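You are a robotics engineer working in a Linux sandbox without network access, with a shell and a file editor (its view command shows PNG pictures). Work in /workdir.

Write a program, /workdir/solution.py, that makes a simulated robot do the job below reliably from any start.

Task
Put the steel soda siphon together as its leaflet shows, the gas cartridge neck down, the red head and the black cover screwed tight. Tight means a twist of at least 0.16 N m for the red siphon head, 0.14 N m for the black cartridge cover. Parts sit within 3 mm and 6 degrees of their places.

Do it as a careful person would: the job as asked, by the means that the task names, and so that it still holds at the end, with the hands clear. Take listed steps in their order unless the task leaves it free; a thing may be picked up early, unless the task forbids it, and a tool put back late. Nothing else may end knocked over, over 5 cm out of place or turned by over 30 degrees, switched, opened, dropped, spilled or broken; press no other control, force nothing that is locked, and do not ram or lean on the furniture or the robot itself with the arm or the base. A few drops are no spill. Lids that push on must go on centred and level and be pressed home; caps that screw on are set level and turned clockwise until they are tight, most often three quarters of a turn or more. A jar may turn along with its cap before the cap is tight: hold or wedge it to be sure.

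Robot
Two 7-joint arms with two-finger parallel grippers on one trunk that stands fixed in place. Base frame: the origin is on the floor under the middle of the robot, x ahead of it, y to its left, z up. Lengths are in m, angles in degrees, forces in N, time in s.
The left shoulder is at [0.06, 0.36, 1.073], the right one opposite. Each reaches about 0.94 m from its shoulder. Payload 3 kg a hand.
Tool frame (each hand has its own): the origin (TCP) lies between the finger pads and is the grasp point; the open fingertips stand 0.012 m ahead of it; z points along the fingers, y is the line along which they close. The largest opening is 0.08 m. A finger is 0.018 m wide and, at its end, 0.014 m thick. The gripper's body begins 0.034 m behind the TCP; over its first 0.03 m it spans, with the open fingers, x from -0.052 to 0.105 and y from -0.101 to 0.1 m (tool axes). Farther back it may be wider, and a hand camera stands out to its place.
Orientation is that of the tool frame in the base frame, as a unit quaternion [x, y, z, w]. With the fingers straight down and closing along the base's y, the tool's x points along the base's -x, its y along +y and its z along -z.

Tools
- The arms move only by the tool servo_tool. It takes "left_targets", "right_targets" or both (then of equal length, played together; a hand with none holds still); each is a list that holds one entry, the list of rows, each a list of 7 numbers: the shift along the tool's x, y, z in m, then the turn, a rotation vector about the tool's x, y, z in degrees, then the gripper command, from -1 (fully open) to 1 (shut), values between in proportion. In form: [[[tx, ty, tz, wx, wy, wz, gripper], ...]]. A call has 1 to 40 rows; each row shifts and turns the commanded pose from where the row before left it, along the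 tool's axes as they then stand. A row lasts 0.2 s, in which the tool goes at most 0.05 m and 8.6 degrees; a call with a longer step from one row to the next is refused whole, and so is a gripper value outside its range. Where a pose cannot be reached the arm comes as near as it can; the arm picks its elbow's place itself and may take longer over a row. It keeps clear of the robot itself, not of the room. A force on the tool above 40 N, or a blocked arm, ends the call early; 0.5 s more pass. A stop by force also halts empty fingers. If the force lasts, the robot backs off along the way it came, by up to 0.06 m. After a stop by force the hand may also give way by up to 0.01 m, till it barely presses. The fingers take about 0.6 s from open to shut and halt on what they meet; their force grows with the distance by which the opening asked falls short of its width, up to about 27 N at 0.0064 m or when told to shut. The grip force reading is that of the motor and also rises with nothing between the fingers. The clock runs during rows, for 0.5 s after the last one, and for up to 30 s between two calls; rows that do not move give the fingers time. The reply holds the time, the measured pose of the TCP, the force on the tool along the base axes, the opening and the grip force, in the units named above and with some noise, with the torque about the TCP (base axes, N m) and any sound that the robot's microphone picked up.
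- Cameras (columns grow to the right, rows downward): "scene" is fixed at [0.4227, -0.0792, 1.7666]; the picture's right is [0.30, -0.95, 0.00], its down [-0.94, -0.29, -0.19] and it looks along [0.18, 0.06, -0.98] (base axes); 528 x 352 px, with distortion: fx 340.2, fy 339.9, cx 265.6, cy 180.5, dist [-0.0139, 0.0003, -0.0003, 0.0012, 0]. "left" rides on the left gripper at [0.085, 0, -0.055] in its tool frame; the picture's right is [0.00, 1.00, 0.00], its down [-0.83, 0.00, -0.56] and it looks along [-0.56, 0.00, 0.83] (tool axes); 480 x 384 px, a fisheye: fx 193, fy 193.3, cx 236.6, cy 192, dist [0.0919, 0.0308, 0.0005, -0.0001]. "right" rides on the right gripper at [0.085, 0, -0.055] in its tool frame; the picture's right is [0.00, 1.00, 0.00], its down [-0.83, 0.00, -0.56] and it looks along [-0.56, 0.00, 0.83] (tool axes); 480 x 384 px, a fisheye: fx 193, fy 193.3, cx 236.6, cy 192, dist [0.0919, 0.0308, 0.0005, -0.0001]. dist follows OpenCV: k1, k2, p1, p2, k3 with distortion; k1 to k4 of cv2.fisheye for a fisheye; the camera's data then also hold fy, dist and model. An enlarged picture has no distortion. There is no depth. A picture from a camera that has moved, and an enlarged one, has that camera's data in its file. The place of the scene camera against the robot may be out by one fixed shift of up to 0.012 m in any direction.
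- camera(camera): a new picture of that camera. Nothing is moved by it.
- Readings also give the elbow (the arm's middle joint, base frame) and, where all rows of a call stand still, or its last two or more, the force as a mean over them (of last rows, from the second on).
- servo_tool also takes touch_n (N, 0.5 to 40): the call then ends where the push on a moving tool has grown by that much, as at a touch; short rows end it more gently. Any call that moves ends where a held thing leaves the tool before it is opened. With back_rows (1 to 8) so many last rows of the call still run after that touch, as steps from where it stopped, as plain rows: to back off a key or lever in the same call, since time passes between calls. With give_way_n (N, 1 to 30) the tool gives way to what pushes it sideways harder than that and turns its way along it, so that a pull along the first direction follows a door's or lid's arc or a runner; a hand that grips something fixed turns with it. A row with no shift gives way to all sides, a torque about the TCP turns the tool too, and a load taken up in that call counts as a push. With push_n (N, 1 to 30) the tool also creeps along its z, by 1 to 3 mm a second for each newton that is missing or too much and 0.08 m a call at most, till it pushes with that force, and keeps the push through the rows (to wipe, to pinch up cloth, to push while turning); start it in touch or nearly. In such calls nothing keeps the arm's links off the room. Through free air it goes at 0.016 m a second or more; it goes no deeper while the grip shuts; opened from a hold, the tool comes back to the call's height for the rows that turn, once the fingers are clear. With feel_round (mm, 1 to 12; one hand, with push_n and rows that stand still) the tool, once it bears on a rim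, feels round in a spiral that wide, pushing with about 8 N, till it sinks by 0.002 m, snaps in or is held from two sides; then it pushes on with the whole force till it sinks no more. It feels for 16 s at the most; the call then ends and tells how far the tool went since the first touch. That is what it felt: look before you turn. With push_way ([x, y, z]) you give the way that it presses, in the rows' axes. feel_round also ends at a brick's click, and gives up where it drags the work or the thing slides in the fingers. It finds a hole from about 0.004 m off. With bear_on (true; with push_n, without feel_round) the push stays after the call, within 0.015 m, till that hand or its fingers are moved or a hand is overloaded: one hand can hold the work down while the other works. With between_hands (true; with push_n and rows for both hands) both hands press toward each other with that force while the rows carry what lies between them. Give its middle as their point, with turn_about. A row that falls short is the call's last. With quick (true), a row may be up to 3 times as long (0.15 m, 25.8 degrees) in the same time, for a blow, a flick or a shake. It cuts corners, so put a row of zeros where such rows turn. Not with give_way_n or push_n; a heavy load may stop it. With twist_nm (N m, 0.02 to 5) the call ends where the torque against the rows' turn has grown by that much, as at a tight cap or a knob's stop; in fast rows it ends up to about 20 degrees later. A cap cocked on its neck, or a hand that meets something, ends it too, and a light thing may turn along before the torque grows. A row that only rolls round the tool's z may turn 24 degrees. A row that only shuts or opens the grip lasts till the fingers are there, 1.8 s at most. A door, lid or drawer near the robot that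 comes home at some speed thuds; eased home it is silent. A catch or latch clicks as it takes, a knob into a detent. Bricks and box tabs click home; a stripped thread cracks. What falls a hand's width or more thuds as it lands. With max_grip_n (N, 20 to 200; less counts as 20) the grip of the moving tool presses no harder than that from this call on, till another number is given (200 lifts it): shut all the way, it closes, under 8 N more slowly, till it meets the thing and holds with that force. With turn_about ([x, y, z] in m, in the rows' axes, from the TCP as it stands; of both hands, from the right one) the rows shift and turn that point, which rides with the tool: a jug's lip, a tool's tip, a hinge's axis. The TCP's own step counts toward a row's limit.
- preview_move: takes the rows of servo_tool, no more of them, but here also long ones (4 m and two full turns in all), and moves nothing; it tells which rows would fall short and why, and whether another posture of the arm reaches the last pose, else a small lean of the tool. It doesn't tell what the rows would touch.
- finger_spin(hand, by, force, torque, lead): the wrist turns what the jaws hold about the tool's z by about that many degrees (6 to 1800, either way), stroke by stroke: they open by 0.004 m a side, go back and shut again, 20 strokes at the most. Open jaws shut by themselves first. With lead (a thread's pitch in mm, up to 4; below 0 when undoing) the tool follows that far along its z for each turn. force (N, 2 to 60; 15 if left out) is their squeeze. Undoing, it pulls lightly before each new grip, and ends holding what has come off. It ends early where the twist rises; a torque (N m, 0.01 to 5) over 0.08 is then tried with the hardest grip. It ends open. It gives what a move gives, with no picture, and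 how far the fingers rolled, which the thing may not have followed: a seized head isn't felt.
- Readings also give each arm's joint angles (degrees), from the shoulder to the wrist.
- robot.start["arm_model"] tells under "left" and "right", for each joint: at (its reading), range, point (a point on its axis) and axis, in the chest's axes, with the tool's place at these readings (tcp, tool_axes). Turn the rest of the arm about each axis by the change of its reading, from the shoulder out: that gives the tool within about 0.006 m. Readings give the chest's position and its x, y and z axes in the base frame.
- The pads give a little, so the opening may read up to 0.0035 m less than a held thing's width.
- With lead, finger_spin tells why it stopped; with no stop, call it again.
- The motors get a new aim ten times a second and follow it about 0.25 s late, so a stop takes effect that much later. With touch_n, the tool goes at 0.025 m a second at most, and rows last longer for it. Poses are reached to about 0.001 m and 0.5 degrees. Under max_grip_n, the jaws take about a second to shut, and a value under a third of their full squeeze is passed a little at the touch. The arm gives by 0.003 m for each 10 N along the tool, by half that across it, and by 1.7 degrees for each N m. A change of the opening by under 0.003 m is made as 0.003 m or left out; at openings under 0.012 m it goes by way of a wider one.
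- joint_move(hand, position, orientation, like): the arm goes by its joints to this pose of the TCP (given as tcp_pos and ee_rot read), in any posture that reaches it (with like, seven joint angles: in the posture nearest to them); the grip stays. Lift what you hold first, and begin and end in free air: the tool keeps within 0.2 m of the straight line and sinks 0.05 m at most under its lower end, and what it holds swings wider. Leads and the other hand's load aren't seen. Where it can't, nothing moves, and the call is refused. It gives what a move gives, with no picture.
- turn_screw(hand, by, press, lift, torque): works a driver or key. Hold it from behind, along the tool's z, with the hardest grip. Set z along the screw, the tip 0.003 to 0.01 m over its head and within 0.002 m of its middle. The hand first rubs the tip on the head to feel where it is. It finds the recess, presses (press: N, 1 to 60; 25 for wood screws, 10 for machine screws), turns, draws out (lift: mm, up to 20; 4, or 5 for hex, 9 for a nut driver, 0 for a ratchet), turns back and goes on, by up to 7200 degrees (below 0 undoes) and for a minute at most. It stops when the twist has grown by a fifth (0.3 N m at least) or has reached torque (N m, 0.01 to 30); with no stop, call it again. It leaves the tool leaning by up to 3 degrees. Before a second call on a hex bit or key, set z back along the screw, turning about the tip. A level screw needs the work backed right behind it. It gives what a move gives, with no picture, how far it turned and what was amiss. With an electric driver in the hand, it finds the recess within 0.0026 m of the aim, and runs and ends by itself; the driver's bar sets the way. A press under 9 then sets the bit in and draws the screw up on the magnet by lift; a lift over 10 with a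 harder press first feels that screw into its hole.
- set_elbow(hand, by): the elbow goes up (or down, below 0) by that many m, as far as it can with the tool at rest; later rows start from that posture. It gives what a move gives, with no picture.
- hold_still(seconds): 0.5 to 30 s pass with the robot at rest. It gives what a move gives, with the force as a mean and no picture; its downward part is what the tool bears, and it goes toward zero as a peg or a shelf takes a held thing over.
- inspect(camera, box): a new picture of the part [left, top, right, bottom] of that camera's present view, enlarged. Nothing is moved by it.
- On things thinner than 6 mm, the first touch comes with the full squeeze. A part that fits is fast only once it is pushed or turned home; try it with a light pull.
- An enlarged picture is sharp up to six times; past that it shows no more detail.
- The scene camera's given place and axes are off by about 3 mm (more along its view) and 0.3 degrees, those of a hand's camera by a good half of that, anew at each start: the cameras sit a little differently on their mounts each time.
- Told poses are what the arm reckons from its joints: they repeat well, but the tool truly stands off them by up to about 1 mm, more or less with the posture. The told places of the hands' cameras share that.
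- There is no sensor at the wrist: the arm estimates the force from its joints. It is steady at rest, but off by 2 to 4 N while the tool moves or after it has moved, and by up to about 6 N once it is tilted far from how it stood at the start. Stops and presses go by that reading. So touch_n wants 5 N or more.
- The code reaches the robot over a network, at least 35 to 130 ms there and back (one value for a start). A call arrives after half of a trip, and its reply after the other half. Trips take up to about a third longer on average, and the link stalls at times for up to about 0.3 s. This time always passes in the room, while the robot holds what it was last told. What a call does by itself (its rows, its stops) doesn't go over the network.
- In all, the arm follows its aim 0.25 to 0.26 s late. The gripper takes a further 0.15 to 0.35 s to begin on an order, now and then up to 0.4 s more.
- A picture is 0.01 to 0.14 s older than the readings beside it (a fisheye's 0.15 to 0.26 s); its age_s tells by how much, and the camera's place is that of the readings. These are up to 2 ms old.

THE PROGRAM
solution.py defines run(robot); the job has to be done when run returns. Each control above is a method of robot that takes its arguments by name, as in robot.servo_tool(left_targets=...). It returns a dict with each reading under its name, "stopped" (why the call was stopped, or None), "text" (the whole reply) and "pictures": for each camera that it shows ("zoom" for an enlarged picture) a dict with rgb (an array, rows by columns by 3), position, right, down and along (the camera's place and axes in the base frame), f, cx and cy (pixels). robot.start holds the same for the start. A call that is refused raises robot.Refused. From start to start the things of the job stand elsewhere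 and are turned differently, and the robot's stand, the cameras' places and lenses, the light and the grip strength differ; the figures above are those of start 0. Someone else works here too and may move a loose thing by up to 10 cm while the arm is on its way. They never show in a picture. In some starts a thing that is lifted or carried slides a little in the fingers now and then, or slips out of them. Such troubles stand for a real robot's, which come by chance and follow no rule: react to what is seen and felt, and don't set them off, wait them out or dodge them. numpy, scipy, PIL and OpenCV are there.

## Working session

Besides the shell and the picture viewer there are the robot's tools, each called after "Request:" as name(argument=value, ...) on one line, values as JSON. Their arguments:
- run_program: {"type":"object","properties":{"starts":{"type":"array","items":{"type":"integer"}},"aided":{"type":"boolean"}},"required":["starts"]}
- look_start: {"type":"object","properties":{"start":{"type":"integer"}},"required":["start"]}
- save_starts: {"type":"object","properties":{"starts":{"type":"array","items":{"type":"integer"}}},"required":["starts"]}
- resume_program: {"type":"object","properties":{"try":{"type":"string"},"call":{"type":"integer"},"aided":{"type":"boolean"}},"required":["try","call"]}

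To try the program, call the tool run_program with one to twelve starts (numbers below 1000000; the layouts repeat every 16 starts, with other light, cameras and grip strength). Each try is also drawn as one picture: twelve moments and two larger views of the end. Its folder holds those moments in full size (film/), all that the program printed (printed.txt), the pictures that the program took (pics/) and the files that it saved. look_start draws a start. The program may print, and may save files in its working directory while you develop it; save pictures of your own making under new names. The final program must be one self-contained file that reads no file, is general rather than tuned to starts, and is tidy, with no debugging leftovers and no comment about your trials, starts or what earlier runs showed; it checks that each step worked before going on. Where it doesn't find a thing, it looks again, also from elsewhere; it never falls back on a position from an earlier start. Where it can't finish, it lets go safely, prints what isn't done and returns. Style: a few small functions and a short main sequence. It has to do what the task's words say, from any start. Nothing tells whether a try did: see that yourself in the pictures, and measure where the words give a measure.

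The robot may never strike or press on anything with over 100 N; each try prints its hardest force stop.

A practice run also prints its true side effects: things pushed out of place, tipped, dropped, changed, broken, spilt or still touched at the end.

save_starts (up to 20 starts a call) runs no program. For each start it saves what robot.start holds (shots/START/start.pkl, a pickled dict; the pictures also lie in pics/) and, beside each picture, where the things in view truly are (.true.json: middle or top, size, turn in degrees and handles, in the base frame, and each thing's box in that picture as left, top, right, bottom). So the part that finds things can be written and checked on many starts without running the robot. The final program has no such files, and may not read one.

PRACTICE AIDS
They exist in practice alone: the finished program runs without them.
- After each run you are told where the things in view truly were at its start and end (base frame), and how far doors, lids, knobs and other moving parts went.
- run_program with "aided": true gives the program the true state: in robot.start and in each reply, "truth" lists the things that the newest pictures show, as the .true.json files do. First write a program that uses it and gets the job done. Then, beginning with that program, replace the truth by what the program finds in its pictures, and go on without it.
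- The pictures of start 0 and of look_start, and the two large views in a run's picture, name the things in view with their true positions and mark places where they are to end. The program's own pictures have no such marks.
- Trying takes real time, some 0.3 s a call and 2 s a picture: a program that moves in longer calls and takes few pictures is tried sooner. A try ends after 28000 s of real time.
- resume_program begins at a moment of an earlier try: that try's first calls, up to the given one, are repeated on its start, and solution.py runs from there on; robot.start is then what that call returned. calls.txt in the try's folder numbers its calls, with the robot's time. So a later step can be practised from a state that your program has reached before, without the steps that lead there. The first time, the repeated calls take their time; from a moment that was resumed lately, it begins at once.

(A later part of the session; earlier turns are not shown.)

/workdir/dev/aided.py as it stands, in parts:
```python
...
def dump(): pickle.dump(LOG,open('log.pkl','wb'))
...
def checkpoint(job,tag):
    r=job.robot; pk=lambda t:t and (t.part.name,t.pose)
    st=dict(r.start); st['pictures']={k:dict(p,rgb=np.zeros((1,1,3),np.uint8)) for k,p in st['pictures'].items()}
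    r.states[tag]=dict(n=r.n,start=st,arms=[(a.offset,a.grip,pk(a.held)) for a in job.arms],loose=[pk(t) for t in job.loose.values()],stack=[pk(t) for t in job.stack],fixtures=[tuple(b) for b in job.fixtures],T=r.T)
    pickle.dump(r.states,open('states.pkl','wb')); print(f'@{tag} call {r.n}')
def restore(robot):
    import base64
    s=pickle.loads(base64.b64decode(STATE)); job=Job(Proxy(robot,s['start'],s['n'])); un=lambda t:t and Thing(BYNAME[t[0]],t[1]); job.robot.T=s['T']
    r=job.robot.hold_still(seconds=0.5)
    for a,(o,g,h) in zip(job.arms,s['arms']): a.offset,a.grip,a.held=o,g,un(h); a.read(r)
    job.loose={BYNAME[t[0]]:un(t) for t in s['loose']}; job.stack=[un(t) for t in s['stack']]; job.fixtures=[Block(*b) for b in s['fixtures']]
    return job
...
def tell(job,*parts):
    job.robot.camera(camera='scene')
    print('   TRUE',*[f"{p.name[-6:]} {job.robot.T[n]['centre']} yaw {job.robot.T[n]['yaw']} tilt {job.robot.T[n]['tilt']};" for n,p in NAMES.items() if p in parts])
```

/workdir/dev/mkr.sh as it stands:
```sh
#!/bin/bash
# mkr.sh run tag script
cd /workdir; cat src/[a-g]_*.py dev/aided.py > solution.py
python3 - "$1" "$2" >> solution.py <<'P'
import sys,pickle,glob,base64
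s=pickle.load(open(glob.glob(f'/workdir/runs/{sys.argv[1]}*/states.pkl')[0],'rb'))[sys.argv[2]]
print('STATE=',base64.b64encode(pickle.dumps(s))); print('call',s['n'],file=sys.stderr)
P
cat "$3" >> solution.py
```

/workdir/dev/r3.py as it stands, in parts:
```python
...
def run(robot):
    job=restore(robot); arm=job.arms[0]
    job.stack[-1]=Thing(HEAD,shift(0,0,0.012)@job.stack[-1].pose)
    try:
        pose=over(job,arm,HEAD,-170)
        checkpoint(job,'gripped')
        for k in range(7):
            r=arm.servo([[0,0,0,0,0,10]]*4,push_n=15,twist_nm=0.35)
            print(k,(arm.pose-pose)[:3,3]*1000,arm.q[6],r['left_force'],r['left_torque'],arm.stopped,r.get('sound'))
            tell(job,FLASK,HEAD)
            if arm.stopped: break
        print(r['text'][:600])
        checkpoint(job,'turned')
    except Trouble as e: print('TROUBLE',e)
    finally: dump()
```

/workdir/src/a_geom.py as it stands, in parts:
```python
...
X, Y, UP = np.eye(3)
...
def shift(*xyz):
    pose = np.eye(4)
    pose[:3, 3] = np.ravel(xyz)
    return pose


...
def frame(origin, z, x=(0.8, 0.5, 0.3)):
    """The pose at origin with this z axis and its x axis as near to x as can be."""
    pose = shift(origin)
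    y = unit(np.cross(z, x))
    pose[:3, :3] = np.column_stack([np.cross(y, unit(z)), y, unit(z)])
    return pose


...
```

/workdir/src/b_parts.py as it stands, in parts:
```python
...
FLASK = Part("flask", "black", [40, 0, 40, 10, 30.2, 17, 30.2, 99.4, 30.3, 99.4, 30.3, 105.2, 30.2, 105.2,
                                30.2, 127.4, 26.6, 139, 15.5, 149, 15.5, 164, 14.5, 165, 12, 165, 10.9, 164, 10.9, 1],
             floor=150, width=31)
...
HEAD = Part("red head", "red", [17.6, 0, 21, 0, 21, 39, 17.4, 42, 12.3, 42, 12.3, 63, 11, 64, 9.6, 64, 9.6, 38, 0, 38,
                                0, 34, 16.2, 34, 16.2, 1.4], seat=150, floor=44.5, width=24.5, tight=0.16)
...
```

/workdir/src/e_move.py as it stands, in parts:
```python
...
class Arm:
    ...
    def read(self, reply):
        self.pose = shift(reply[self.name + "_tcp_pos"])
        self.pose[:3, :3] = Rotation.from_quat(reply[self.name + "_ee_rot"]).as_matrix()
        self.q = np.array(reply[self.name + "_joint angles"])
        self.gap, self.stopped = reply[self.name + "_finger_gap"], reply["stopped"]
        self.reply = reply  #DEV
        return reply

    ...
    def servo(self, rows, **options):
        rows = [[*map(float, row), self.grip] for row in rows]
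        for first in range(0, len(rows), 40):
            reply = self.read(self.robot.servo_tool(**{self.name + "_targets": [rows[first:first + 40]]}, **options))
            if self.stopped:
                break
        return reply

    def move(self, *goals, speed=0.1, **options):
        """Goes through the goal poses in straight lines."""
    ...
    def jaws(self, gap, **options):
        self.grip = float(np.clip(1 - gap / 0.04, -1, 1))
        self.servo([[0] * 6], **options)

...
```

Request:
resume_program(try="019_start14", call=135, aided=true)

```text
start 14: the program ran to its end; ended at 188 s after 13 calls; force stops 1, the hardest at 77 N; side effects: ss head is still touched; picture: runs/020_start14/film.png
truly, at the start (base frame, m): steel siphon flask middle [0.682, -0.035, 0.822], turned -97.0 degrees; white level sleeve middle [0.692, 0.083, 0.864], turned -80.0 degrees; blue riser tube middle [0.748, 0.093, 0.824], turned -80.0 degrees; siphon gasket middle [0.568, -0.15, 0.744], turned -159.0 degrees; brass gas valve middle [0.725, -0.212, 0.756], turned 66.0 degrees; gas cartridge middle [0.67, 0.179, 0.773], turned 8.0 degrees; red siphon head middle [0.524, 0.1, 0.76], turned -17.0 degrees; black cartridge cover middle [0.761, -0.135, 0.756], turned -132.0 degrees; cartridge holder middle [0.655, -0.165, 0.753], turned -90.0 degrees; tube holder middle [0.72, 0.088, 0.81], turned -80.0 degrees; empanada middle [0.597, 0.275, 0.759], turned -86.0 degrees; empanada middle [0.68, 0.275, 0.759], turned -93.0 degrees; baking tray middle [0.675, 0.275, 0.745], turned -90.0 degrees; empanada middle [0.763, 0.275, 0.759], turned -88.0 degrees; empanada box inner wall middle [0.675, 0.393, 0.741], turned to 0.0 degrees (shut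 90.0, open 0.0); empanada box wall top middle [0.675, 0.418, 0.741], turned to -0.0 degrees (shut 90.0, open 0.0)
truly, at the end (base frame, m): steel siphon flask middle [0.682, -0.035, 0.823], turned -97.0 degrees; white level sleeve middle [0.682, -0.035, 0.889], turned 9.0 degrees; blue riser tube middle [0.682, -0.035, 0.858], turned -88.0 degrees; siphon gasket middle [0.682, -0.035, 0.92], turned -136.0 degrees; brass gas valve middle [0.725, -0.212, 0.756], turned 66.0 degrees; gas cartridge middle [0.67, 0.179, 0.773], turned 8.0 degrees; red siphon head middle [0.68, -0.033, 0.934], turned -45.0 degrees; black cartridge cover middle [0.761, -0.135, 0.756], turned -132.0 degrees; tube holder middle [0.72, 0.088, 0.81], turned -80.0 degrees; cartridge holder middle [0.655, -0.165, 0.753], turned -90.0 degrees; soda siphon leaflet middle [0.941, 0.026, 0.873], turned -90.0 degrees; empanada middle [0.68, 0.275, 0.759], turned -93.0 degrees; baking tray middle [0.675, 0.275, 0.745], turned -90.0 degrees; empanada middle [0.763, 0.275, 0.759], turned -88.0 degrees; empanada middle [0.597, 0.275, 0.759], turned -86.0 degrees
truly, parts that move: empanada box inner wall turns from 90 (shut) to 0 (open) degrees: 0 at the start, 0 to 0 on the way, 0 at the end; empanada box wall top turns from 90 (shut) to 0 (open) degrees: -0 at the start, -0 to -0 on the way, -0 at the end; empanada box left front ear turns from 90 (shut) to 0 (open) degrees: -0 at the start, -0 to -0 on the way, -0 at the end
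[0.1 0.1 0.1 0.2 0.3 0.6 1.3 inf 0.9 0.4 0.2 0.2 0.1 0.1 0.1 0.1 0.1 0.1 0.  0.  0.  0.1 0.1 0.1]
[  30.   44.   58.   72.   85.   98.  108.    0. -194. -183. -170. -156. -142. -129. -114. -100.  -86.  -71.  -56.  -42.  -27.  -13.    1.   16.]
    fit#0 red head x1 q=0.47 [-0.7  1.8  0.7] [-0.  0. -0.]
gap 0.0233 [  15.2   42.6   24.2   75.8  -17.4   65.3 -169.1]
@gripped call 144
0 [0.81 0.99 0.22] -206.1 [-2.0, 3.2, 14.4] [0.05, 0.14, 0.0] None None
   TRUE flask [0.682, -0.034, 0.823] yaw -97.0 tilt 0; d head [0.679, -0.033, 0.934] yaw -35.0 tilt 0;
1 [ 1.01  0.99 -2.48] -210.1 [-0.7, -1.8, 2.1] [0.07, 0.14, 0.18] stopped in row 3 (left hand): the force on the tool passed its limit at 77 N (the readings are from after the stop); the commanded pose is now the measured one None
   TRUE flask [0.682, -0.035, 0.823] yaw -97.0 tilt 0; d head [0.68, -0.033, 0.934] yaw -45.0 tilt 0;
time: 187.6
left_tcp_pos: [0.6817, -0.0337, 0.9563]
left_ee_rot: [0.759, -0.651, -0.001, -0.005]
left_force: [-0.7, -1.8, 2.1]
left_torque: [0.07, 0.14, 0.18]
left_finger_gap: 0.0231
left_gripper_force: 30.8
left_joint angles: [-0.4, 52.3, 50.5, 74.0, -40.7, 71.8, -210.1]
left_elbow: [0.3429, 0.2982, 1.2249]
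left hand out of reach, approached as far as the arm can: row 2 (row 2: joint 7 at its end (1 is at the shoulder); short by 0.0 m and 1.0 degrees)
right_tcp_pos: [0.4199, -0.4405, 1.1401]
right_ee_rot: [0.0, 1.0, -0.001, -0.001]
right_force: [0.2, 0.4, 1.4]
right_torque: [-0.07, -0.01, -0.
@turned call 148
```

```bash
cd /workdir && sed -i 's/over(job,arm,HEAD,-170)/over(job,arm,HEAD,95)/; s/^    print(np.round(costs,1)).*$//' dev/r3.py && dev/mkr.sh 019 "set red head" dev/r3.py
```

```text
call 135
```

Request:
resume_program(try="019_start14", call=135, aided=true)

```text
start 14: the program ran to its end; ended at 201 s after 25 calls; force stops 0; side effects: ss head is still touched; picture: runs/021_start14/film.png
truly, at the start (base frame, m): steel siphon flask middle [0.682, -0.035, 0.822], turned -97.0 degrees; white level sleeve middle [0.692, 0.083, 0.864], turned -80.0 degrees; blue riser tube middle [0.748, 0.093, 0.824], turned -80.0 degrees; siphon gasket middle [0.568, -0.15, 0.744], turned -159.0 degrees; brass gas valve middle [0.725, -0.212, 0.756], turned 66.0 degrees; gas cartridge middle [0.67, 0.179, 0.773], turned 8.0 degrees; red siphon head middle [0.524, 0.1, 0.76], turned -17.0 degrees; black cartridge cover middle [0.761, -0.135, 0.756], turned -132.0 degrees; cartridge holder middle [0.655, -0.165, 0.753], turned -90.0 degrees; tube holder middle [0.72, 0.088, 0.81], turned -80.0 degrees; empanada middle [0.597, 0.275, 0.759], turned -86.0 degrees; empanada middle [0.68, 0.275, 0.759], turned -93.0 degrees; baking tray middle [0.675, 0.275, 0.745], turned -90.0 degrees; empanada middle [0.763, 0.275, 0.759], turned -88.0 degrees; empanada box inner wall middle [0.675, 0.393, 0.741], turned to 0.0 degrees (shut 90.0, open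 0.0); empanada box wall top middle [0.675, 0.418, 0.741], turned to -0.0 degrees (shut 90.0, open 0.0)
truly, at the end (base frame, m): steel siphon flask middle [0.681, -0.034, 0.823], turned -98.0 degrees; brass gas valve middle [0.725, -0.212, 0.756], turned 66.0 degrees; gas cartridge middle [0.67, 0.179, 0.773], turned 8.0 degrees; red siphon head middle [0.682, -0.037, 0.932], turned 83.0 degrees; black cartridge cover middle [0.761, -0.135, 0.756], turned -132.0 degrees; tube holder middle [0.72, 0.088, 0.81], turned -80.0 degrees; cartridge holder middle [0.655, -0.165, 0.753], turned -90.0 degrees; soda siphon leaflet middle [0.941, 0.026, 0.873], turned -90.0 degrees; empanada middle [0.68, 0.275, 0.759], turned -93.0 degrees; baking tray middle [0.675, 0.275, 0.745], turned -90.0 degrees; empanada middle [0.763, 0.275, 0.759], turned -88.0 degrees; empanada middle [0.597, 0.275, 0.759], turned -86.0 degrees
truly, parts that move: empanada box inner wall turns from 90 (shut) to 0 (open) degrees: 0 at the start, 0 to 0 on the way, 0 at the end; empanada box wall top turns from 90 (shut) to 0 (open) degrees: -0 at the start, -0 to -0 on the way, -0 at the end
    fit#0 red head x1 q=0.44 [-0.5  2.6  0.6] [ 0.  0. -0.]
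gap 0.0233 [ 52.4  43.5 -28.6  75.9  21.3  65.8  96.6]
@gripped call 146
0 [0.4  0.17 0.16] 59.6 [-3.0, 0.3, 15.8] [0.35, -0.08, 0.16] None None
   TRUE flask [0.681, -0.034, 0.822] yaw -97.0 tilt 0; d head [0.678, -0.033, 0.934] yaw -35.0 tilt 0;
1 [ 0.3  -0.73 -0.04] 22.3 [0.4, -2.3, 14.1] [0.25, 0.17, -0.09] None None
   TRUE flask [0.681, -0.034, 0.823] yaw -97.0 tilt 0; d head [0.68, -0.031, 0.934] yaw -75.0 tilt 0;
2 [ 0.3  -1.63 -0.34] -15.1 [-2.6, -1.9, 15.3] [0.02, -0.04, 0.11] None None
   TRUE flask [0.681, -0.034, 0.822] yaw -97.0 tilt 0; d head [0.682, -0.032, 0.933] yaw -116.0 tilt 0;
3 [-0.4  -2.03 -0.84] -52.5 [-2.8, -3.4, 14.9] [0.14, -0.08, 0.04] None None
   TRUE flask [0.681, -0.034, 0.823] yaw -97.0 tilt 0; d head [0.683, -0.033, 0.933] yaw -156.0 tilt 0;
4 [-0.6  -1.73 -1.14] -89.8 [-5.5, 0.0, 15.7] [-0.16, -0.02, 0.03] None None
   TRUE flask [0.681, -0.034, 0.823] yaw -97.0 tilt 0; d head [0.684, -0.035, 0.933] yaw 164.0 tilt 0;
5 [-1.1  -0.53 -1.24] -127.1 [-4.3, -1.0, 14.6] [0.28, 0.23, 0.01] None None
   TRUE flask [0.681, -0.034, 0.823] yaw -98.0 tilt 0; d head [0.683, -0.036, 0.932] yaw 124.0 tilt 0;
6 [-0.2  -0.23 -1.64] -164.6 [-4.7, 0.9, 13.6] [0.39, -0.07, -0.02] None None
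   TRUE flask [0.681, -0.034, 0.823] yaw -98.0 tilt 0; d head [0.682, -0.037, 0.932] yaw 83.0 tilt 0;
time: 200.6
left_tcp_pos: [0.6812, -0.0337, 0.9567]
left_ee_rot: [0.976, -0.217, 0.002, 0.004]
left_force: [-4.7, 0.9, 13.6]
left_torque: [0.39, -0.07, -0.02]
left_finger_gap: 0.0231
left_gripper_force: 31.1
left_joint angles: [16.0, 42.3, 22.8, 76.3, -16.4, 64.3, -164.6]
left_elbow: [0.3102, 0.2549, 1.2558]
right_tcp_pos: [0.4195, -0.4402, 1.1404]
right_ee_rot: [0.0, 1.0, -0.001, 0.0]
right_force: [0.1, -0.8, 1.2]
right_torque: [0.07, 0.03, -0.02]
right_finger_gap: 0.0801
right_gripper_force: 0.1
right_joint angles: [-3.2, -34.8, -7.7, 141.3, -4.7, 73.3, -8.2]
right_elbow: [-0.053, -0.365, 1.
@turned call 160
```

```bash
cd /workdir && cat > dev/r4.py <<'E'
def run(robot):
    job=restore(robot); arm=job.arms[0]; pose=arm.pose.copy()
    try:
        for s in range(2):
            arm.jaws(0.034)
            arm.servo([[0,0,0,0,0,-20]]*14); arm.jaws(0)
            print('regrip',(arm.pose-pose)[:3,3]*1000,arm.q[6],arm.gap)
            for k in range(4):
                r=arm.servo([[0,0,0,0,0,7]]*10,push_n=15,twist_nm=0.3)
                st=arm.stopped
                print(k,(arm.pose-pose)[:3,3]*1000,arm.q[6],r['left_force'],r['left_torque'],arm.stopped,r.get('sound'))
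                tell(job,FLASK,HEAD)
                if st: break
            if st: break
        print(r['text'][:900])
        checkpoint(job,'turned')
    except Trouble as e: print('TROUBLE',e)
    finally: dump()
E
dev/mkr.sh 021 "turned" dev/r4.py
```

```text
call 160
```

Request:
resume_program(try="021_start14", call=160, aided=true)

```text
start 14: the program ran to its end; ended at 209 s after 6 calls; force stops 0; side effects: ss head is still touched; picture: runs/022_start14/film.png
truly, at the start (base frame, m): steel siphon flask middle [0.682, -0.035, 0.822], turned -97.0 degrees; white level sleeve middle [0.692, 0.083, 0.864], turned -80.0 degrees; blue riser tube middle [0.748, 0.093, 0.824], turned -80.0 degrees; siphon gasket middle [0.568, -0.15, 0.744], turned -159.0 degrees; brass gas valve middle [0.725, -0.212, 0.756], turned 66.0 degrees; gas cartridge middle [0.67, 0.179, 0.773], turned 8.0 degrees; red siphon head middle [0.524, 0.1, 0.76], turned -17.0 degrees; black cartridge cover middle [0.761, -0.135, 0.756], turned -132.0 degrees; cartridge holder middle [0.655, -0.165, 0.753], turned -90.0 degrees; tube holder middle [0.72, 0.088, 0.81], turned -80.0 degrees; empanada middle [0.597, 0.275, 0.759], turned -86.0 degrees; empanada middle [0.68, 0.275, 0.759], turned -93.0 degrees; baking tray middle [0.675, 0.275, 0.745], turned -90.0 degrees; empanada middle [0.763, 0.275, 0.759], turned -88.0 degrees; empanada box inner wall middle [0.675, 0.393, 0.741], turned to 0.0 degrees (shut 90.0, open 0.0); empanada box wall top middle [0.675, 0.418, 0.741], turned to -0.0 degrees (shut 90.0, open 0.0)
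truly, at the end (base frame, m): steel siphon flask middle [0.682, -0.035, 0.823], turned -94.0 degrees; brass gas valve middle [0.725, -0.212, 0.756], turned 66.0 degrees; gas cartridge middle [0.67, 0.179, 0.773], turned 8.0 degrees; red siphon head middle [0.679, -0.033, 0.934], turned -31.0 degrees; black cartridge cover middle [0.761, -0.135, 0.756], turned -132.0 degrees; tube holder middle [0.72, 0.088, 0.81], turned -80.0 degrees; cartridge holder middle [0.655, -0.165, 0.753], turned -90.0 degrees; soda siphon leaflet middle [0.941, 0.026, 0.873], turned -90.0 degrees; empanada middle [0.68, 0.275, 0.759], turned -93.0 degrees; baking tray middle [0.675, 0.275, 0.745], turned -90.0 degrees; empanada middle [0.763, 0.275, 0.759], turned -88.0 degrees; empanada middle [0.597, 0.275, 0.759], turned -86.0 degrees
truly, parts that move: empanada box inner wall turns from 90 (shut) to 0 (open) degrees: 0 at the start, 0 to 0 on the way, 0 at the end; empanada box wall top turns from 90 (shut) to 0 (open) degrees: -0 at the start, -0 to -0 on the way, -0 at the end
regrip [ 0.9 -0.8 -0.5] 99.1 0.0242
0 [ 0.9 -0.6 -0.6] 87.7 [0.5, 1.1, 0.5] [-0.09, -0.09, 0.11] stopped in row 4 (left hand): the torque grew by the amount asked; the commanded pose is now the measured one None
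   TRUE flask [0.682, -0.035, 0.823] yaw -94.0 tilt 0; d head [0.679, -0.033, 0.934] yaw -31.0 tilt 0;
time: 209.0
left_tcp_pos: [0.682, -0.0344, 0.9561]
left_ee_rot: [-0.523, 0.852, -0.003, -0.001]
left_force: [0.5, 1.1, 0.5]
left_torque: [-0.09, -0.09, 0.11]
left_finger_gap: 0.0242
left_gripper_force: 31.3
left_joint angles: [46.9, 42.1, -20.6, 75.9, 15.5, 64.5, 87.7]
left_elbow: [0.2651, 0.1831, 1.255]
right_tcp_pos: [0.4201, -0.4403, 1.1399]
right_ee_rot: [0.0, 1.0, -0.001, -0.001]
right_force: [1.4, -0.2, 0.8]
right_torque: [0.12, 0.14, -0.05]
right_finger_gap: 0.0801
right_gripper_force: 0.0
right_joint angles: [-3.2, -34.8, -7.7, 141.3, -4.7, 73.3, -8.2]
right_elbow: [-0.053, -0.365, 1.3791]
left joints allow a turn about the tool's z of: [320.0, -40.0]
chest position: [0.0001, -0.0001, 1.0731]
chest axes: [[1.0, 0.0, -0.0001], [0.0, 1.0, 0.0], [0.0001, 0.0, 1.0]]
stopped in row 4 (left hand): the torque grew by the amount asked; the commanded pose is now the measured one
@turned call 166
```

View /workdir/runs/022_start14/film.png

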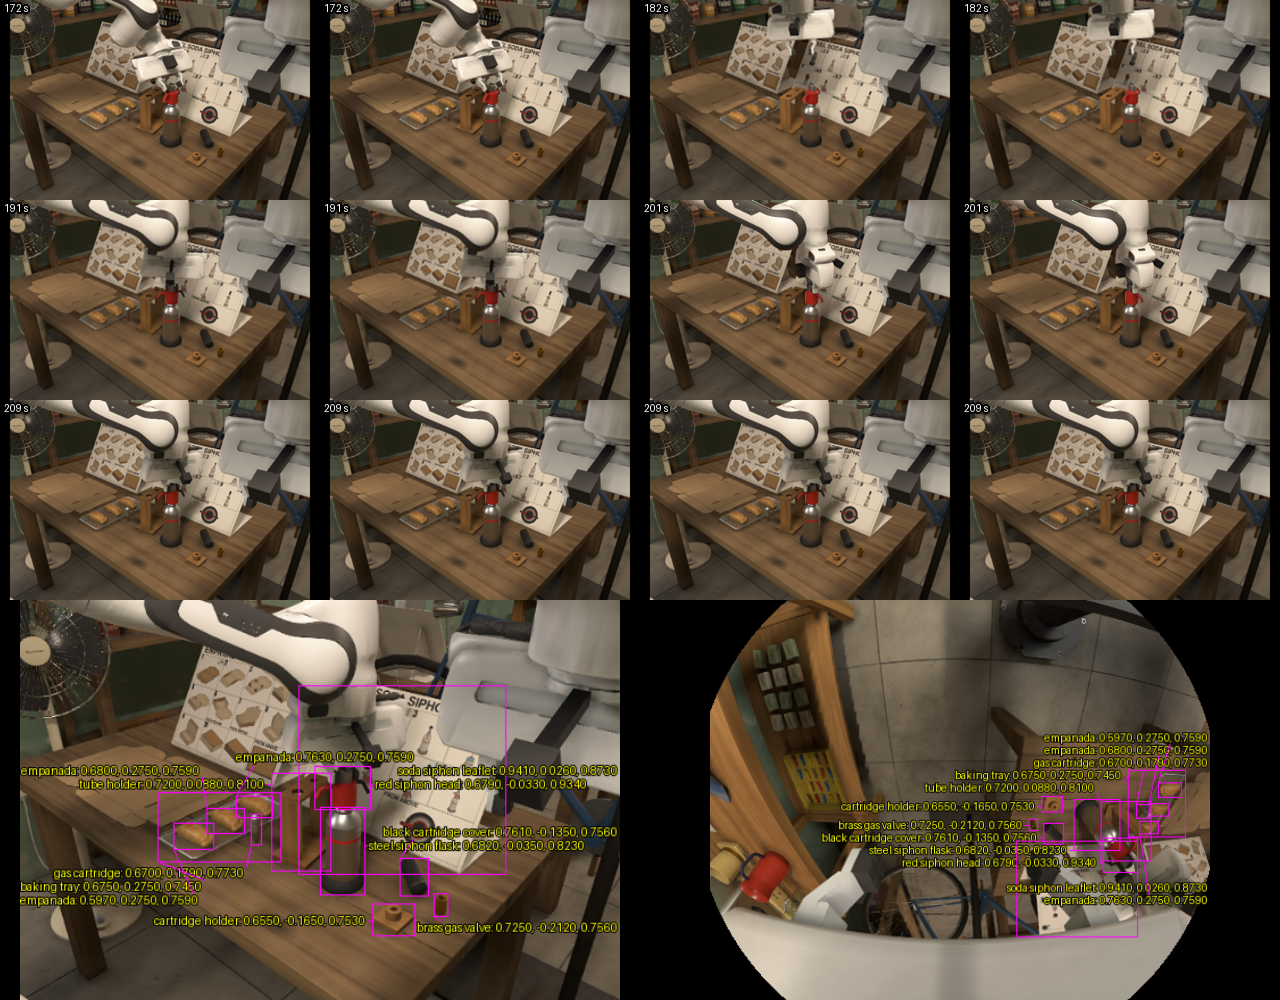

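```bash
cd /workdir && cat > dev/r4.py <<'E'
def yaws(job):
    job.robot.camera(camera='scene'); T=job.robot.T
    return T['steel siphon flask']['yaw'],T['red siphon head']['yaw'],T['red siphon head']['centre'][2]
def run(robot):
    job=restore(robot); arm=job.arms[0]; pose=arm.pose.copy()
    try:
        print(job.robot.T['red siphon head'])
        arm.jaws(0.04); print('open',(arm.pose-pose)[:3,3]*1000,arm.gap,arm.reply['left_force'],arm.reply['left_torque'],yaws(job))
        arm.move(shift(0,0,0.006)@pose,speed=0.02)
        arm.servo([[0,0,0,0,0,-20]]*14); print('back',arm.gap,arm.reply['left_torque'],yaws(job))
        arm.move(shift(0,0,-0.004)@arm.pose,speed=0.02); arm.jaws(0)
        print('regrip',(arm.pose-pose)[:3,3]*1000,arm.q[6],arm.gap,arm.reply['left_torque'])
        checkpoint(job,'regripped')
        for k in range(14):
            r=arm.servo([[0,0,0,0,0,5]]*4,push_n=15)
            print(k,(arm.pose-pose)[:3,3]*1000,arm.q[6],r['left_force'],r['left_torque'],arm.stopped,r.get('sound'),yaws(job))
            if arm.stopped: break
        print(r.keys())
        checkpoint(job,'turned')
    except Trouble as e: print('TROUBLE',e)
    finally: dump()
E
dev/mkr.sh 021 "turned" dev/r4.py
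```

```text
call 160
```

Request:
resume_program(try="021_start14", call=160, aided=true)

```text
start 14: the program ran to its end; ended at 230 s after 36 calls; force stops 0; side effects: ss head is still touched; picture: runs/023_start14/film.png
truly, at the start (base frame, m): steel siphon flask middle [0.682, -0.035, 0.822], turned -97.0 degrees; white level sleeve middle [0.692, 0.083, 0.864], turned -80.0 degrees; blue riser tube middle [0.748, 0.093, 0.824], turned -80.0 degrees; siphon gasket middle [0.568, -0.15, 0.744], turned -159.0 degrees; brass gas valve middle [0.725, -0.212, 0.756], turned 66.0 degrees; gas cartridge middle [0.67, 0.179, 0.773], turned 8.0 degrees; red siphon head middle [0.524, 0.1, 0.76], turned -17.0 degrees; black cartridge cover middle [0.761, -0.135, 0.756], turned -132.0 degrees; cartridge holder middle [0.655, -0.165, 0.753], turned -90.0 degrees; tube holder middle [0.72, 0.088, 0.81], turned -80.0 degrees; empanada middle [0.597, 0.275, 0.759], turned -86.0 degrees; empanada middle [0.68, 0.275, 0.759], turned -93.0 degrees; baking tray middle [0.675, 0.275, 0.745], turned -90.0 degrees; empanada middle [0.763, 0.275, 0.759], turned -88.0 degrees; empanada box inner wall middle [0.675, 0.393, 0.741], turned to 0.0 degrees (shut 90.0, open 0.0); empanada box wall top middle [0.675, 0.418, 0.741], turned to -0.0 degrees (shut 90.0, open 0.0)
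truly, at the end (base frame, m): steel siphon flask middle [0.681, -0.034, 0.822], turned -99.0 degrees; brass gas valve middle [0.725, -0.212, 0.756], turned 66.0 degrees; gas cartridge middle [0.67, 0.179, 0.773], turned 8.0 degrees; red siphon head middle [0.684, -0.034, 0.93], turned 163.0 degrees; black cartridge cover middle [0.761, -0.135, 0.756], turned -132.0 degrees; tube holder middle [0.72, 0.088, 0.81], turned -80.0 degrees; cartridge holder middle [0.655, -0.165, 0.753], turned -90.0 degrees; soda siphon leaflet middle [0.941, 0.026, 0.873], turned -90.0 degrees; empanada middle [0.68, 0.275, 0.759], turned -93.0 degrees; baking tray middle [0.675, 0.275, 0.745], turned -90.0 degrees; empanada middle [0.763, 0.275, 0.759], turned -88.0 degrees; empanada middle [0.597, 0.275, 0.759], turned -86.0 degrees
truly, parts that move: empanada box inner wall turns from 90 (shut) to 0 (open) degrees: 0 at the start, 0 to 0 on the way, 0 at the end; empanada box wall top turns from 90 (shut) to 0 (open) degrees: -0 at the start, -0 to -0 on the way, -0 at the end
{'name': 'red siphon head', 'centre': [0.682, -0.037, 0.932], 'size': [0.098, 0.042, 0.064], 'yaw': 83.0, 'tilt': 0, 'foot_top_z': [0.9, 0.964]}
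open [0.  0.1 0.1] 0.0403 [-0.7, -0.9, 0.5] [0.29, -0.3, 0.01] (-98.0, 83.0, 0.932)
back 0.0403 [0.1, -0.15, 0.11] (-98.0, 83.0, 0.932)
regrip [ 0.4  0.2 -1.9] 98.8 0.024 [0.09, -0.04, 0.16]
@regripped call 168
0 [ 0.3  0.3 -2.1] 80.3 [-2.0, 0.6, 15.5] [0.14, 0.16, 0.0] None None (-98.0, 64.0, 0.932)
1 [ 0.4  0.2 -2.3] 61.4 [-2.0, 0.3, 14.6] [0.04, 0.04, 0.12] None None (-98.0, 43.0, 0.932)
2 [ 0.5  0.1 -2.4] 42.8 [-2.9, 0.4, 14.4] [0.1, 0.26, 0.16] None None (-98.0, 24.0, 0.932)
3 [ 0.4  0.1 -2.5] 24.3 [-2.5, 0.3, 14.3] [0.25, 0.2, 0.14] None None (-98.0, 4.0, 0.931)
4 [ 0.3 -0.1 -2.7] 5.4 [-1.6, -0.6, 14.9] [0.12, 0.31, 0.11] None None (-98.0, -17.0, 0.931)
5 [ 0.3 -0.2 -2.9] -13.2 [-2.0, 0.3, 13.0] [0.0, -0.01, 0.12] None None (-98.0, -36.0, 0.931)
6 [ 0.3 -0.3 -3.3] -32.0 [-4.5, 0.8, 14.6] [-0.1, -0.01, 0.05] None None (-98.0, -57.0, 0.931)
7 [ 0.2 -0.3 -3.5] -50.4 [-2.5, 0.7, 13.5] [-0.02, 0.01, 0.13] None None (-98.0, -77.0, 0.931)
8 [ 0.  -0.2 -3.6] -69.3 [-1.9, 0.2, 15.5] [0.24, 0.14, 0.21] None None (-98.0, -97.0, 0.931)
9 [-0.1 -0.2 -3.8] -87.6 [-1.6, -0.3, 14.8] [0.36, 0.28, -0.07] None None (-98.0, -117.0, 0.93)
10 [-0.4 -0.3 -4.1] -106.3 [-1.2, 1.3, 13.7] [0.18, 0.1, 0.01] None None (-98.0, -137.0, 0.93)
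11 [-0.4 -0.2 -4.3] -125.2 [-3.3, 0.4, 15.2] [-0.01, -0.03, 0.08] None None (-98.0, -157.0, 0.93)
12 [-0.3  0.  -4.4] -143.9 [-1.8, -0.6, 12.9] [0.28, -0.04, 0.0] None None (-98.0, -177.0, 0.93)
13 [-0.2  0.2 -4.6] -162.5 [-2.1, 3.2, 14.8] [-0.03, 0.01, 0.21] None None (-99.0, 163.0, 0.93)
dict_keys(['stopped', 'text', 'time', 'left_tcp_pos', 'left_ee_rot', 'left_force', 'left_torque', 'left_finger_gap', 'left_gripper_force', 'left_joint angles', 'left_elbow', 'right_tcp_pos', 'right_ee_rot', 'right_force', 'right_torque', 'right_finger_gap', 'right_gripper_force', 'right_joint angles', 'right_elbow', "left joints allow a turn about the tool's z of", 'chest position', 'chest axes', 'truth', 'pictures'])
@turned call 196
```

```bash
cd /workdir && python3 - <<'E'
s=open('dev/r4.py').read()
s=s.replace("        print(job.robot.T['red siphon head'])\n","").replace("        print(r.keys())\n","").replace("shift(0,0,-0.004)@arm.pose","shift(0,0,-0.0045)@arm.pose")
s=s.replace("print(k,(arm.pose-pose)[:3,3]*1000,arm.q[6],r['left_force'],r['left_torque'],arm.stopped,r.get('sound'),yaws(job))","y=yaws(job); print(k,round((arm.pose-pose)[2,3]*1000,1),arm.q[6],r['left_torque'][2],arm.stopped,[l for l in r['text'].split('\\n') if 'sound' in l or 'hear' in l],y)\n            if abs(y[0]+99)>25: break")
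open('dev/r4.py','w').write(s)
E
dev/mkr.sh 023 "turned" dev/r4.py
```

```text
call 196
```

Request:
resume_program(try="023_start14", call=196, aided=true)

```text
start 14: the program ran to its end; ended at 258 s after 36 calls; force stops 0; side effects: ss head is still touched; picture: runs/024_start14/film.png
truly, at the start (base frame, m): steel siphon flask middle [0.682, -0.035, 0.822], turned -97.0 degrees; white level sleeve middle [0.692, 0.083, 0.864], turned -80.0 degrees; blue riser tube middle [0.748, 0.093, 0.824], turned -80.0 degrees; siphon gasket middle [0.568, -0.15, 0.744], turned -159.0 degrees; brass gas valve middle [0.725, -0.212, 0.756], turned 66.0 degrees; gas cartridge middle [0.67, 0.179, 0.773], turned 8.0 degrees; red siphon head middle [0.524, 0.1, 0.76], turned -17.0 degrees; black cartridge cover middle [0.761, -0.135, 0.756], turned -132.0 degrees; cartridge holder middle [0.655, -0.165, 0.753], turned -90.0 degrees; tube holder middle [0.72, 0.088, 0.81], turned -80.0 degrees; empanada middle [0.597, 0.275, 0.759], turned -86.0 degrees; empanada middle [0.68, 0.275, 0.759], turned -93.0 degrees; baking tray middle [0.675, 0.275, 0.745], turned -90.0 degrees; empanada middle [0.763, 0.275, 0.759], turned -88.0 degrees; empanada box inner wall middle [0.675, 0.393, 0.741], turned to 0.0 degrees (shut 90.0, open 0.0); empanada box wall top middle [0.675, 0.418, 0.741], turned to -0.0 degrees (shut 90.0, open 0.0)
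truly, at the end (base frame, m): steel siphon flask middle [0.682, -0.035, 0.824], turned -101.0 degrees; brass gas valve middle [0.725, -0.212, 0.756], turned 66.0 degrees; gas cartridge middle [0.67, 0.179, 0.773], turned 8.0 degrees; red siphon head middle [0.678, -0.035, 0.93], turned 48.0 degrees; black cartridge cover middle [0.761, -0.135, 0.756], turned -132.0 degrees; tube holder middle [0.72, 0.088, 0.81], turned -80.0 degrees; cartridge holder middle [0.655, -0.165, 0.753], turned -90.0 degrees; soda siphon leaflet middle [0.941, 0.026, 0.873], turned -90.0 degrees; empanada middle [0.68, 0.275, 0.759], turned -93.0 degrees; baking tray middle [0.675, 0.275, 0.745], turned -90.0 degrees; empanada middle [0.763, 0.275, 0.759], turned -88.0 degrees; empanada middle [0.597, 0.275, 0.759], turned -86.0 degrees
truly, parts that move: empanada box inner wall turns from 90 (shut) to 0 (open) degrees: 0 at the start, 0 to 0 on the way, 0 at the end; empanada box wall top turns from 90 (shut) to 0 (open) degrees: -0 at the start, -0 to -0 on the way, -0 at the end
open [ 0.   0.  -0.1] 0.04 [1.1, 0.9, -0.3] [-0.09, -0.04, 0.24] (-99.0, 163.0, 0.93)
back 0.04 [-0.04, -0.11, 0.13] (-97.0, -33.0, 0.932)
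regrip [ 0.4 -1.3  1.9] 100.5 0.0231 [0.15, 0.11, 0.28]
@regripped call 204
0 1.5 81.8 0.11 None [] (-96.0, -52.0, 0.931)
1 1.3 63.3 0.12 None [] (-95.0, -72.0, 0.931)
2 1.1 44.8 0.29 None [] (-95.0, -92.0, 0.931)
3 0.7 25.9 0.11 None [] (-95.0, -112.0, 0.931)
4 0.6 7.4 0.0 None [] (-95.0, -131.0, 0.931)
5 0.5 -11.5 0.04 None [] (-96.0, -152.0, 0.93)
6 0.4 -30.1 0.11 None [] (-97.0, -171.0, 0.93)
7 0.4 -48.8 0.15 None [] (-98.0, 169.0, 0.93)
8 0.2 -67.5 0.21 None [] (-98.0, 149.0, 0.93)
9 0.2 -86.3 -0.01 None [] (-99.0, 128.0, 0.93)
10 0.2 -104.8 0.13 None [] (-99.0, 109.0, 0.93)
11 0.1 -123.4 0.03 None [] (-100.0, 89.0, 0.93)
12 0.4 -142.1 0.14 None [] (-100.0, 69.0, 0.93)
13 0.2 -160.8 0.17 None [] (-101.0, 48.0, 0.93)
@turned call 232
```

```bash
cd /workdir && cat > dev/r5.py <<'E'
def yaws(job):
    job.robot.camera(camera='scene'); T=job.robot.T; f,h=T['steel siphon flask'],T['red siphon head']
    return f['yaw'],f['foot_top_z'],f['tilt'],h['yaw'],h['foot_top_z']
def run(robot):
    job=restore(robot); arm=job.arms[0]; pose=arm.pose.copy()
    try:
        print(job.robot.T['steel siphon flask'])
        arm.jaws(0.08); print('open',yaws(job))
        job.robot.hold_still(seconds=3); print('wait',yaws(job))
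        arm.move(shift(0,0,0.006)@pose,speed=0.02); print('up',yaws(job))
        for k in range(2):
            arm.servo([[0,0,0,0,0,-20]]*7); print('back',(arm.pose-pose)[:3,3]*1000,yaws(job))
        arm.move(shift(0,0,-0.003)@arm.pose,speed=0.02); arm.jaws(0)
        print('regrip',(arm.pose-pose)[:3,3]*1000,arm.q[6],arm.gap,arm.reply['left_torque'])
        checkpoint(job,'regripped')
        y0=yaws(job)[0]
        for k in range(14):
            r=arm.servo([[0,0,0,0,0,5]]*4,push_n=15)
            y=yaws(job); print(k,round((arm.pose-pose)[2,3]*1000,1),arm.q[6],r['left_force'][2],r['left_torque'][2],arm.stopped,[k for k in r if not k.startswith(('left','right','chest','text','time','truth','pict','stopped'))],y)
            if abs(y[0]-y0)>25 or arm.stopped: break
        checkpoint(job,'turned')
    except Trouble as e: print('TROUBLE',e)
    finally: dump()
E
dev/mkr.sh 023 "turned" dev/r5.py
```

```text
call 196
```

Request:
resume_program(try="023_start14", call=196, aided=true)

```text
start 14: the program ran to its end; ended at 263 s after 42 calls; force stops 0; side effects: ss head is still touched; picture: runs/025_start14/film.png
truly, at the start (base frame, m): steel siphon flask middle [0.682, -0.035, 0.822], turned -97.0 degrees; white level sleeve middle [0.692, 0.083, 0.864], turned -80.0 degrees; blue riser tube middle [0.748, 0.093, 0.824], turned -80.0 degrees; siphon gasket middle [0.568, -0.15, 0.744], turned -159.0 degrees; brass gas valve middle [0.725, -0.212, 0.756], turned 66.0 degrees; gas cartridge middle [0.67, 0.179, 0.773], turned 8.0 degrees; red siphon head middle [0.524, 0.1, 0.76], turned -17.0 degrees; black cartridge cover middle [0.761, -0.135, 0.756], turned -132.0 degrees; cartridge holder middle [0.655, -0.165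, 0.753], turned -90.0 degrees; tube holder middle [0.72, 0.088, 0.81], turned -80.0 degrees; empanada middle [0.597, 0.275, 0.759], turned -86.0 degrees; empanada middle [0.68, 0.275, 0.759], turned -93.0 degrees; baking tray middle [0.675, 0.275, 0.745], turned -90.0 degrees; empanada middle [0.763, 0.275, 0.759], turned -88.0 degrees; empanada box inner wall middle [0.675, 0.393, 0.741], turned to 0.0 degrees (shut 90.0, open 0.0); empanada box wall top middle [0.675, 0.418, 0.741], turned to -0.0 degrees (shut 90.0, open 0.0)
truly, at the end (base frame, m): steel siphon flask middle [0.682, -0.035, 0.823], turned -101.0 degrees; brass gas valve middle [0.725, -0.212, 0.756], turned 66.0 degrees; gas cartridge middle [0.67, 0.179, 0.773], turned 8.0 degrees; red siphon head middle [0.683, -0.032, 0.928], turned -118.0 degrees; black cartridge cover middle [0.761, -0.135, 0.756], turned -132.0 degrees; tube holder middle [0.72, 0.088, 0.81], turned -80.0 degrees; cartridge holder middle [0.655, -0.165, 0.753], turned -90.0 degrees; soda siphon leaflet middle [0.941, 0.026, 0.873], turned -90.0 degrees; empanada middle [0.68, 0.275, 0.759], turned -93.0 degrees; baking tray middle [0.675, 0.275, 0.745], turned -90.0 degrees; empanada middle [0.763, 0.275, 0.759], turned -88.0 degrees; empanada middle [0.597, 0.275, 0.759], turned -86.0 degrees
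truly, parts that move: empanada box inner wall turns from 90 (shut) to 0 (open) degrees: 0 at the start, 0 to 0 on the way, 0 at the end; empanada box wall top turns from 90 (shut) to 0 (open) degrees: -0 at the start, -0 to -0 on the way, -0 at the end
{'name': 'steel siphon flask', 'centre': [0.681, -0.034, 0.822], 'size': [0.08, 0.08, 0.165], 'yaw': -99.0, 'tilt': 0, 'foot_top_z': [0.74, 0.905]}
open (-99.0, [0.74, 0.905], 0, 163.0, [0.898, 0.962])
wait (-99.0, [0.74, 0.905], 0, 163.0, [0.898, 0.962])
up (-99.0, [0.74, 0.905], 0, 163.0, [0.898, 0.962])
back [-0.9  0.4 -2.8] (-99.0, [0.74, 0.905], 0, 163.0, [0.898, 0.962])
back [ 0.1  0.  -2.3] (-99.0, [0.74, 0.905], 0, 163.0, [0.898, 0.962])
regrip [ 0.1 -0.4  0.1] 99.9 0.0244 [0.33, 0.17, 0.22]
@regripped call 209
0 -0.3 81.4 15.8 -0.01 None [] (-99.0, [0.74, 0.905], 0, 142.0, [0.897, 0.962])
1 -0.4 62.8 12.8 0.15 None [] (-99.0, [0.74, 0.905], 0, 122.0, [0.897, 0.961])
2 -0.6 44.2 14.2 0.1 None [] (-99.0, [0.74, 0.905], 0, 102.0, [0.897, 0.961])
3 -0.5 25.3 15.3 0.26 None [] (-99.0, [0.74, 0.905], 0, 82.0, [0.897, 0.961])
4 -0.7 6.7 15.6 0.12 None [] (-99.0, [0.74, 0.905], 0, 62.0, [0.897, 0.961])
5 -0.8 -11.8 14.7 0.14 None [] (-99.0, [0.74, 0.905], 0, 42.0, [0.897, 0.961])
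6 -1.3 -30.6 15.4 0.15 None [] (-99.0, [0.74, 0.905], 0, 22.0, [0.897, 0.961])
7 -1.5 -49.3 14.2 0.12 None [] (-100.0, [0.74, 0.905], 0, 2.0, [0.896, 0.96])
8 -1.6 -68.0 13.8 0.07 None [] (-100.0, [0.74, 0.905], 0, -18.0, [0.896, 0.96])
9 -1.7 -86.9 14.7 0.34 None [] (-100.0, [0.74, 0.905], 0, -38.0, [0.896, 0.96])
10 -1.8 -105.6 16.5 0.0 None [] (-100.0, [0.74, 0.905], 0, -58.0, [0.896, 0.96])
11 -2.0 -124.2 14.9 0.21 None [] (-101.0, [0.74, 0.905], 0, -78.0, [0.896, 0.96])
12 -2.1 -142.7 13.7 0.24 None [] (-101.0, [0.74, 0.905], 0, -98.0, [0.896, 0.96])
13 -2.0 -161.7 15.1 -0.08 None [] (-101.0, [0.74, 0.906], 0, -118.0, [0.895, 0.96])
@turned call 238
```

```bash
cd /workdir && cat > dev/r6.py <<'E'
def run(robot):
    job=restore(robot); arm=job.arms[0]; pose=arm.pose.copy()
    P=lambda t:print(t,(arm.pose-pose)[:3,3]*1000,arm.q,arm.reply['left_force'],arm.reply['time'],arm.stopped)
    P('start'); arm.jaws(0.08); P('open')
    arm.move(shift(0,0,0.03)@pose,speed=0.03); P('up')
    arm.servo([[0,0,0,0,0,-20]]*3); P('fast')
    arm.read(job.robot.hold_still(seconds=1)); P('wait')
    arm.servo([[0,0,0,0,0,-20]]*4); P('fast'); print(arm.reply['text'][-300:])
    arm.read(job.robot.hold_still(seconds=1)); P('wait')
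    arm.servo([[0,0,0,0,0,-7]]*20); P('slow')
    arm.read(job.robot.hold_still(seconds=1)); P('wait')
    arm.servo([[0,0,0,0,0,20]]*14); P('fast fwd')
    arm.read(job.robot.hold_still(seconds=1)); P('wait')
    arm.servo([[0,0,0,0,0,-20]]*14); P('fast back')
    arm.read(job.robot.hold_still(seconds=1)); P('wait')
E
dev/mkr.sh 023 "turned" dev/r6.py
```

```text
call 196
```

Request:
resume_program(try="023_start14", call=196, aided=true)

```text
start 14: the program ran to its end; ended at 256 s after 13 calls; force stops 0; side effects: none; picture: runs/026_start14/film.png
truly, at the start (base frame, m): steel siphon flask middle [0.682, -0.035, 0.822], turned -97.0 degrees; white level sleeve middle [0.692, 0.083, 0.864], turned -80.0 degrees; blue riser tube middle [0.748, 0.093, 0.824], turned -80.0 degrees; siphon gasket middle [0.568, -0.15, 0.744], turned -159.0 degrees; brass gas valve middle [0.725, -0.212, 0.756], turned 66.0 degrees; gas cartridge middle [0.67, 0.179, 0.773], turned 8.0 degrees; red siphon head middle [0.524, 0.1, 0.76], turned -17.0 degrees; black cartridge cover middle [0.761, -0.135, 0.756], turned -132.0 degrees; cartridge holder middle [0.655, -0.165, 0.753], turned -90.0 degrees; tube holder middle [0.72, 0.088, 0.81], turned -80.0 degrees; empanada middle [0.597, 0.275, 0.759], turned -86.0 degrees; empanada middle [0.68, 0.275, 0.759], turned -93.0 degrees; baking tray middle [0.675, 0.275, 0.745], turned -90.0 degrees; empanada middle [0.763, 0.275, 0.759], turned -88.0 degrees; empanada box inner wall middle [0.675, 0.393, 0.741], turned to 0.0 degrees (shut 90.0, open 0.0); empanada box wall top middle [0.675, 0.418, 0.741], turned to -0.0 degrees (shut 90.0, open 0.0)
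truly, at the end (base frame, m): steel siphon flask middle [0.681, -0.034, 0.822], turned -99.0 degrees; brass gas valve middle [0.725, -0.212, 0.756], turned 66.0 degrees; gas cartridge middle [0.67, 0.179, 0.773], turned 8.0 degrees; red siphon head middle [0.684, -0.034, 0.93], turned 163.0 degrees; black cartridge cover middle [0.761, -0.135, 0.756], turned -132.0 degrees; tube holder middle [0.72, 0.088, 0.81], turned -80.0 degrees; cartridge holder middle [0.655, -0.165, 0.753], turned -90.0 degrees; soda siphon leaflet middle [0.941, 0.026, 0.873], turned -90.0 degrees; empanada middle [0.68, 0.275, 0.759], turned -93.0 degrees; baking tray middle [0.675, 0.275, 0.745], turned -90.0 degrees; empanada middle [0.763, 0.275, 0.759], turned -88.0 degrees; empanada middle [0.597, 0.275, 0.759], turned -86.0 degrees
truly, parts that move: empanada box inner wall turns from 90 (shut) to 0 (open) degrees: 0 at the start, 0 to 0 on the way, 0 at the end; empanada box wall top turns from 90 (shut) to 0 (open) degrees: -0 at the start, -0 to -0 on the way, -0 at the end
start [0. 0. 0.] [  12.8   43.5   27.4   76.6  -20.1   64.3 -162.5] [-1.8, 3.2, 14.6] 230.7 None
open [-0.1  0.1 -0.5] [  12.7   43.5   27.4   76.7  -20.1   64.2 -162.5] [0.7, 0.6, -0.1] 232.7 None
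up [-0.1  0.  21.7] [  12.9   42.5   27.8   74.8  -19.7   67.4 -162.8] [0.6, 0.0, 0.4] 234.4 None
fast [ 0.1  0.3 21.4] [  19.1   40.5   18.4   75.5  -12.6   65.8 -106.3] [-1.3, 1.1, -1.3] 235.6 None
wait [-0.1  0.  21.7] [  19.1   40.5   18.5   75.5  -12.6   65.8 -106.4] [-0.8, 0.9, -1.4] 237.2 None
fast [ 0.1  0.  21.7] [ 28.   39.2   5.9  75.7  -3.6  65.  -30.7] [-0.7, -0.8, -0.5] 238.5 None
1
right_gripper_force: 0.1
right_joint angles: [-3.2, -34.8, -7.7, 141.3, -4.7, 73.3, -8.2]
right_elbow: [-0.053, -0.365, 1.3791]
left joints allow a turn about the tool's z of: [190.0, -160.0]
chest position: [-0.0, 0.0, 1.0731]
chest axes: [[1.0, 0.0, 0.0], [0.0, 1.0, -0.0001], [0.0, 0.0001, 1.0]]
wait [ 0.   0.  21.3] [ 28.   39.2   6.   75.8  -3.7  64.9 -30.9] [-0.8, -0.9, -0.3] 240.0 None
slow [-0.7 -0.5 21.3] [ 45.3  40.3 -18.1  75.7  12.9  65.7 101.1] [-0.3, -0.7, -0.3] 244.6 None
wait [-0.6 -0.1 21.3] [ 45.3  40.3 -18.1  75.6  12.9  65.7 100.9] [-0.2, -0.4, -0.3] 246.1 None
fast fwd [-0.2  0.  21.2] [  12.9   42.3   27.8   75.3  -19.8   66.9 -163. ] [-0.2, -0.1, 0.0] 249.5 None
wait [-0.2  0.3 21.4] [  12.9   42.3   27.7   75.3  -19.8   66.9 -162.8] [-0.1, 0.0, 0.2] 251.0 None
fast back [-0.5 -0.9 21.3] [ 45.3  40.5 -18.1  75.5  12.9  65.7 101.3] [-0.9, -0.2, -0.5] 254.4 None
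wait [-0.3 -0.5 21.4] [ 45.2  40.5 -18.   75.4  12.8  65.8 101. ] [-0.5, -0.4, -0.4] 255.9 None
```

```bash
cd /workdir && cat > dev/r5.py <<'E'
def yaws(job):
    job.robot.camera(camera='scene'); T=job.robot.T; f,h=T['steel siphon flask'],T['red siphon head']
    return f['yaw'],f['foot_top_z'][1],f['tilt'],h['yaw'],h['foot_top_z'][0]
def run(robot):
    job=restore(robot); arm=job.arms[0]; pose=arm.pose.copy()
    P=lambda t:print(t,(arm.pose-pose)[:3,3]*1000,arm.q[6],arm.gap,arm.reply['left_force'],arm.reply['left_torque'][2],arm.stopped,yaws(job))
    try:
      y0=yaws(job)[0]
      for s in range(3):
        arm.servo([[0]*6]*8,push_n=1); P('relax')
        arm.jaws(0.05)
        arm.move(shift(0,0,0.015)@arm.pose,speed=0.04); P('up')
        arm.servo([[0,0,0,0,0,-20]]*14)
        z=job.robot.T['red siphon head']['foot_top_z'][0]+0.059
        arm.move(frame((*pose[:2,3],z),-UP,arm.pose[:3,0]),speed=0.03); arm.jaws(0); P('regrip')
        checkpoint(job,f'regripped{s}')
        for k in range(7):
            r=arm.servo([[0,0,0,0,0,5]]*8,push_n=15); P(k); 
            extra=[(k,r[k]) for k in r if not k.startswith(('left','right','chest','text','time','truth','pict','stopped'))]
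            if extra: print(extra)
            y=job.robot.T['steel siphon flask']['yaw']
            if abs(y-y0)>25 or arm.stopped: break
        if abs(y-y0)>25 or arm.stopped: break
      checkpoint(job,'turned')
    except Trouble as e: print('TROUBLE',e)
    finally: dump()
E
dev/mkr.sh 025 "turned" dev/r5.py
```

```text
call 238
```

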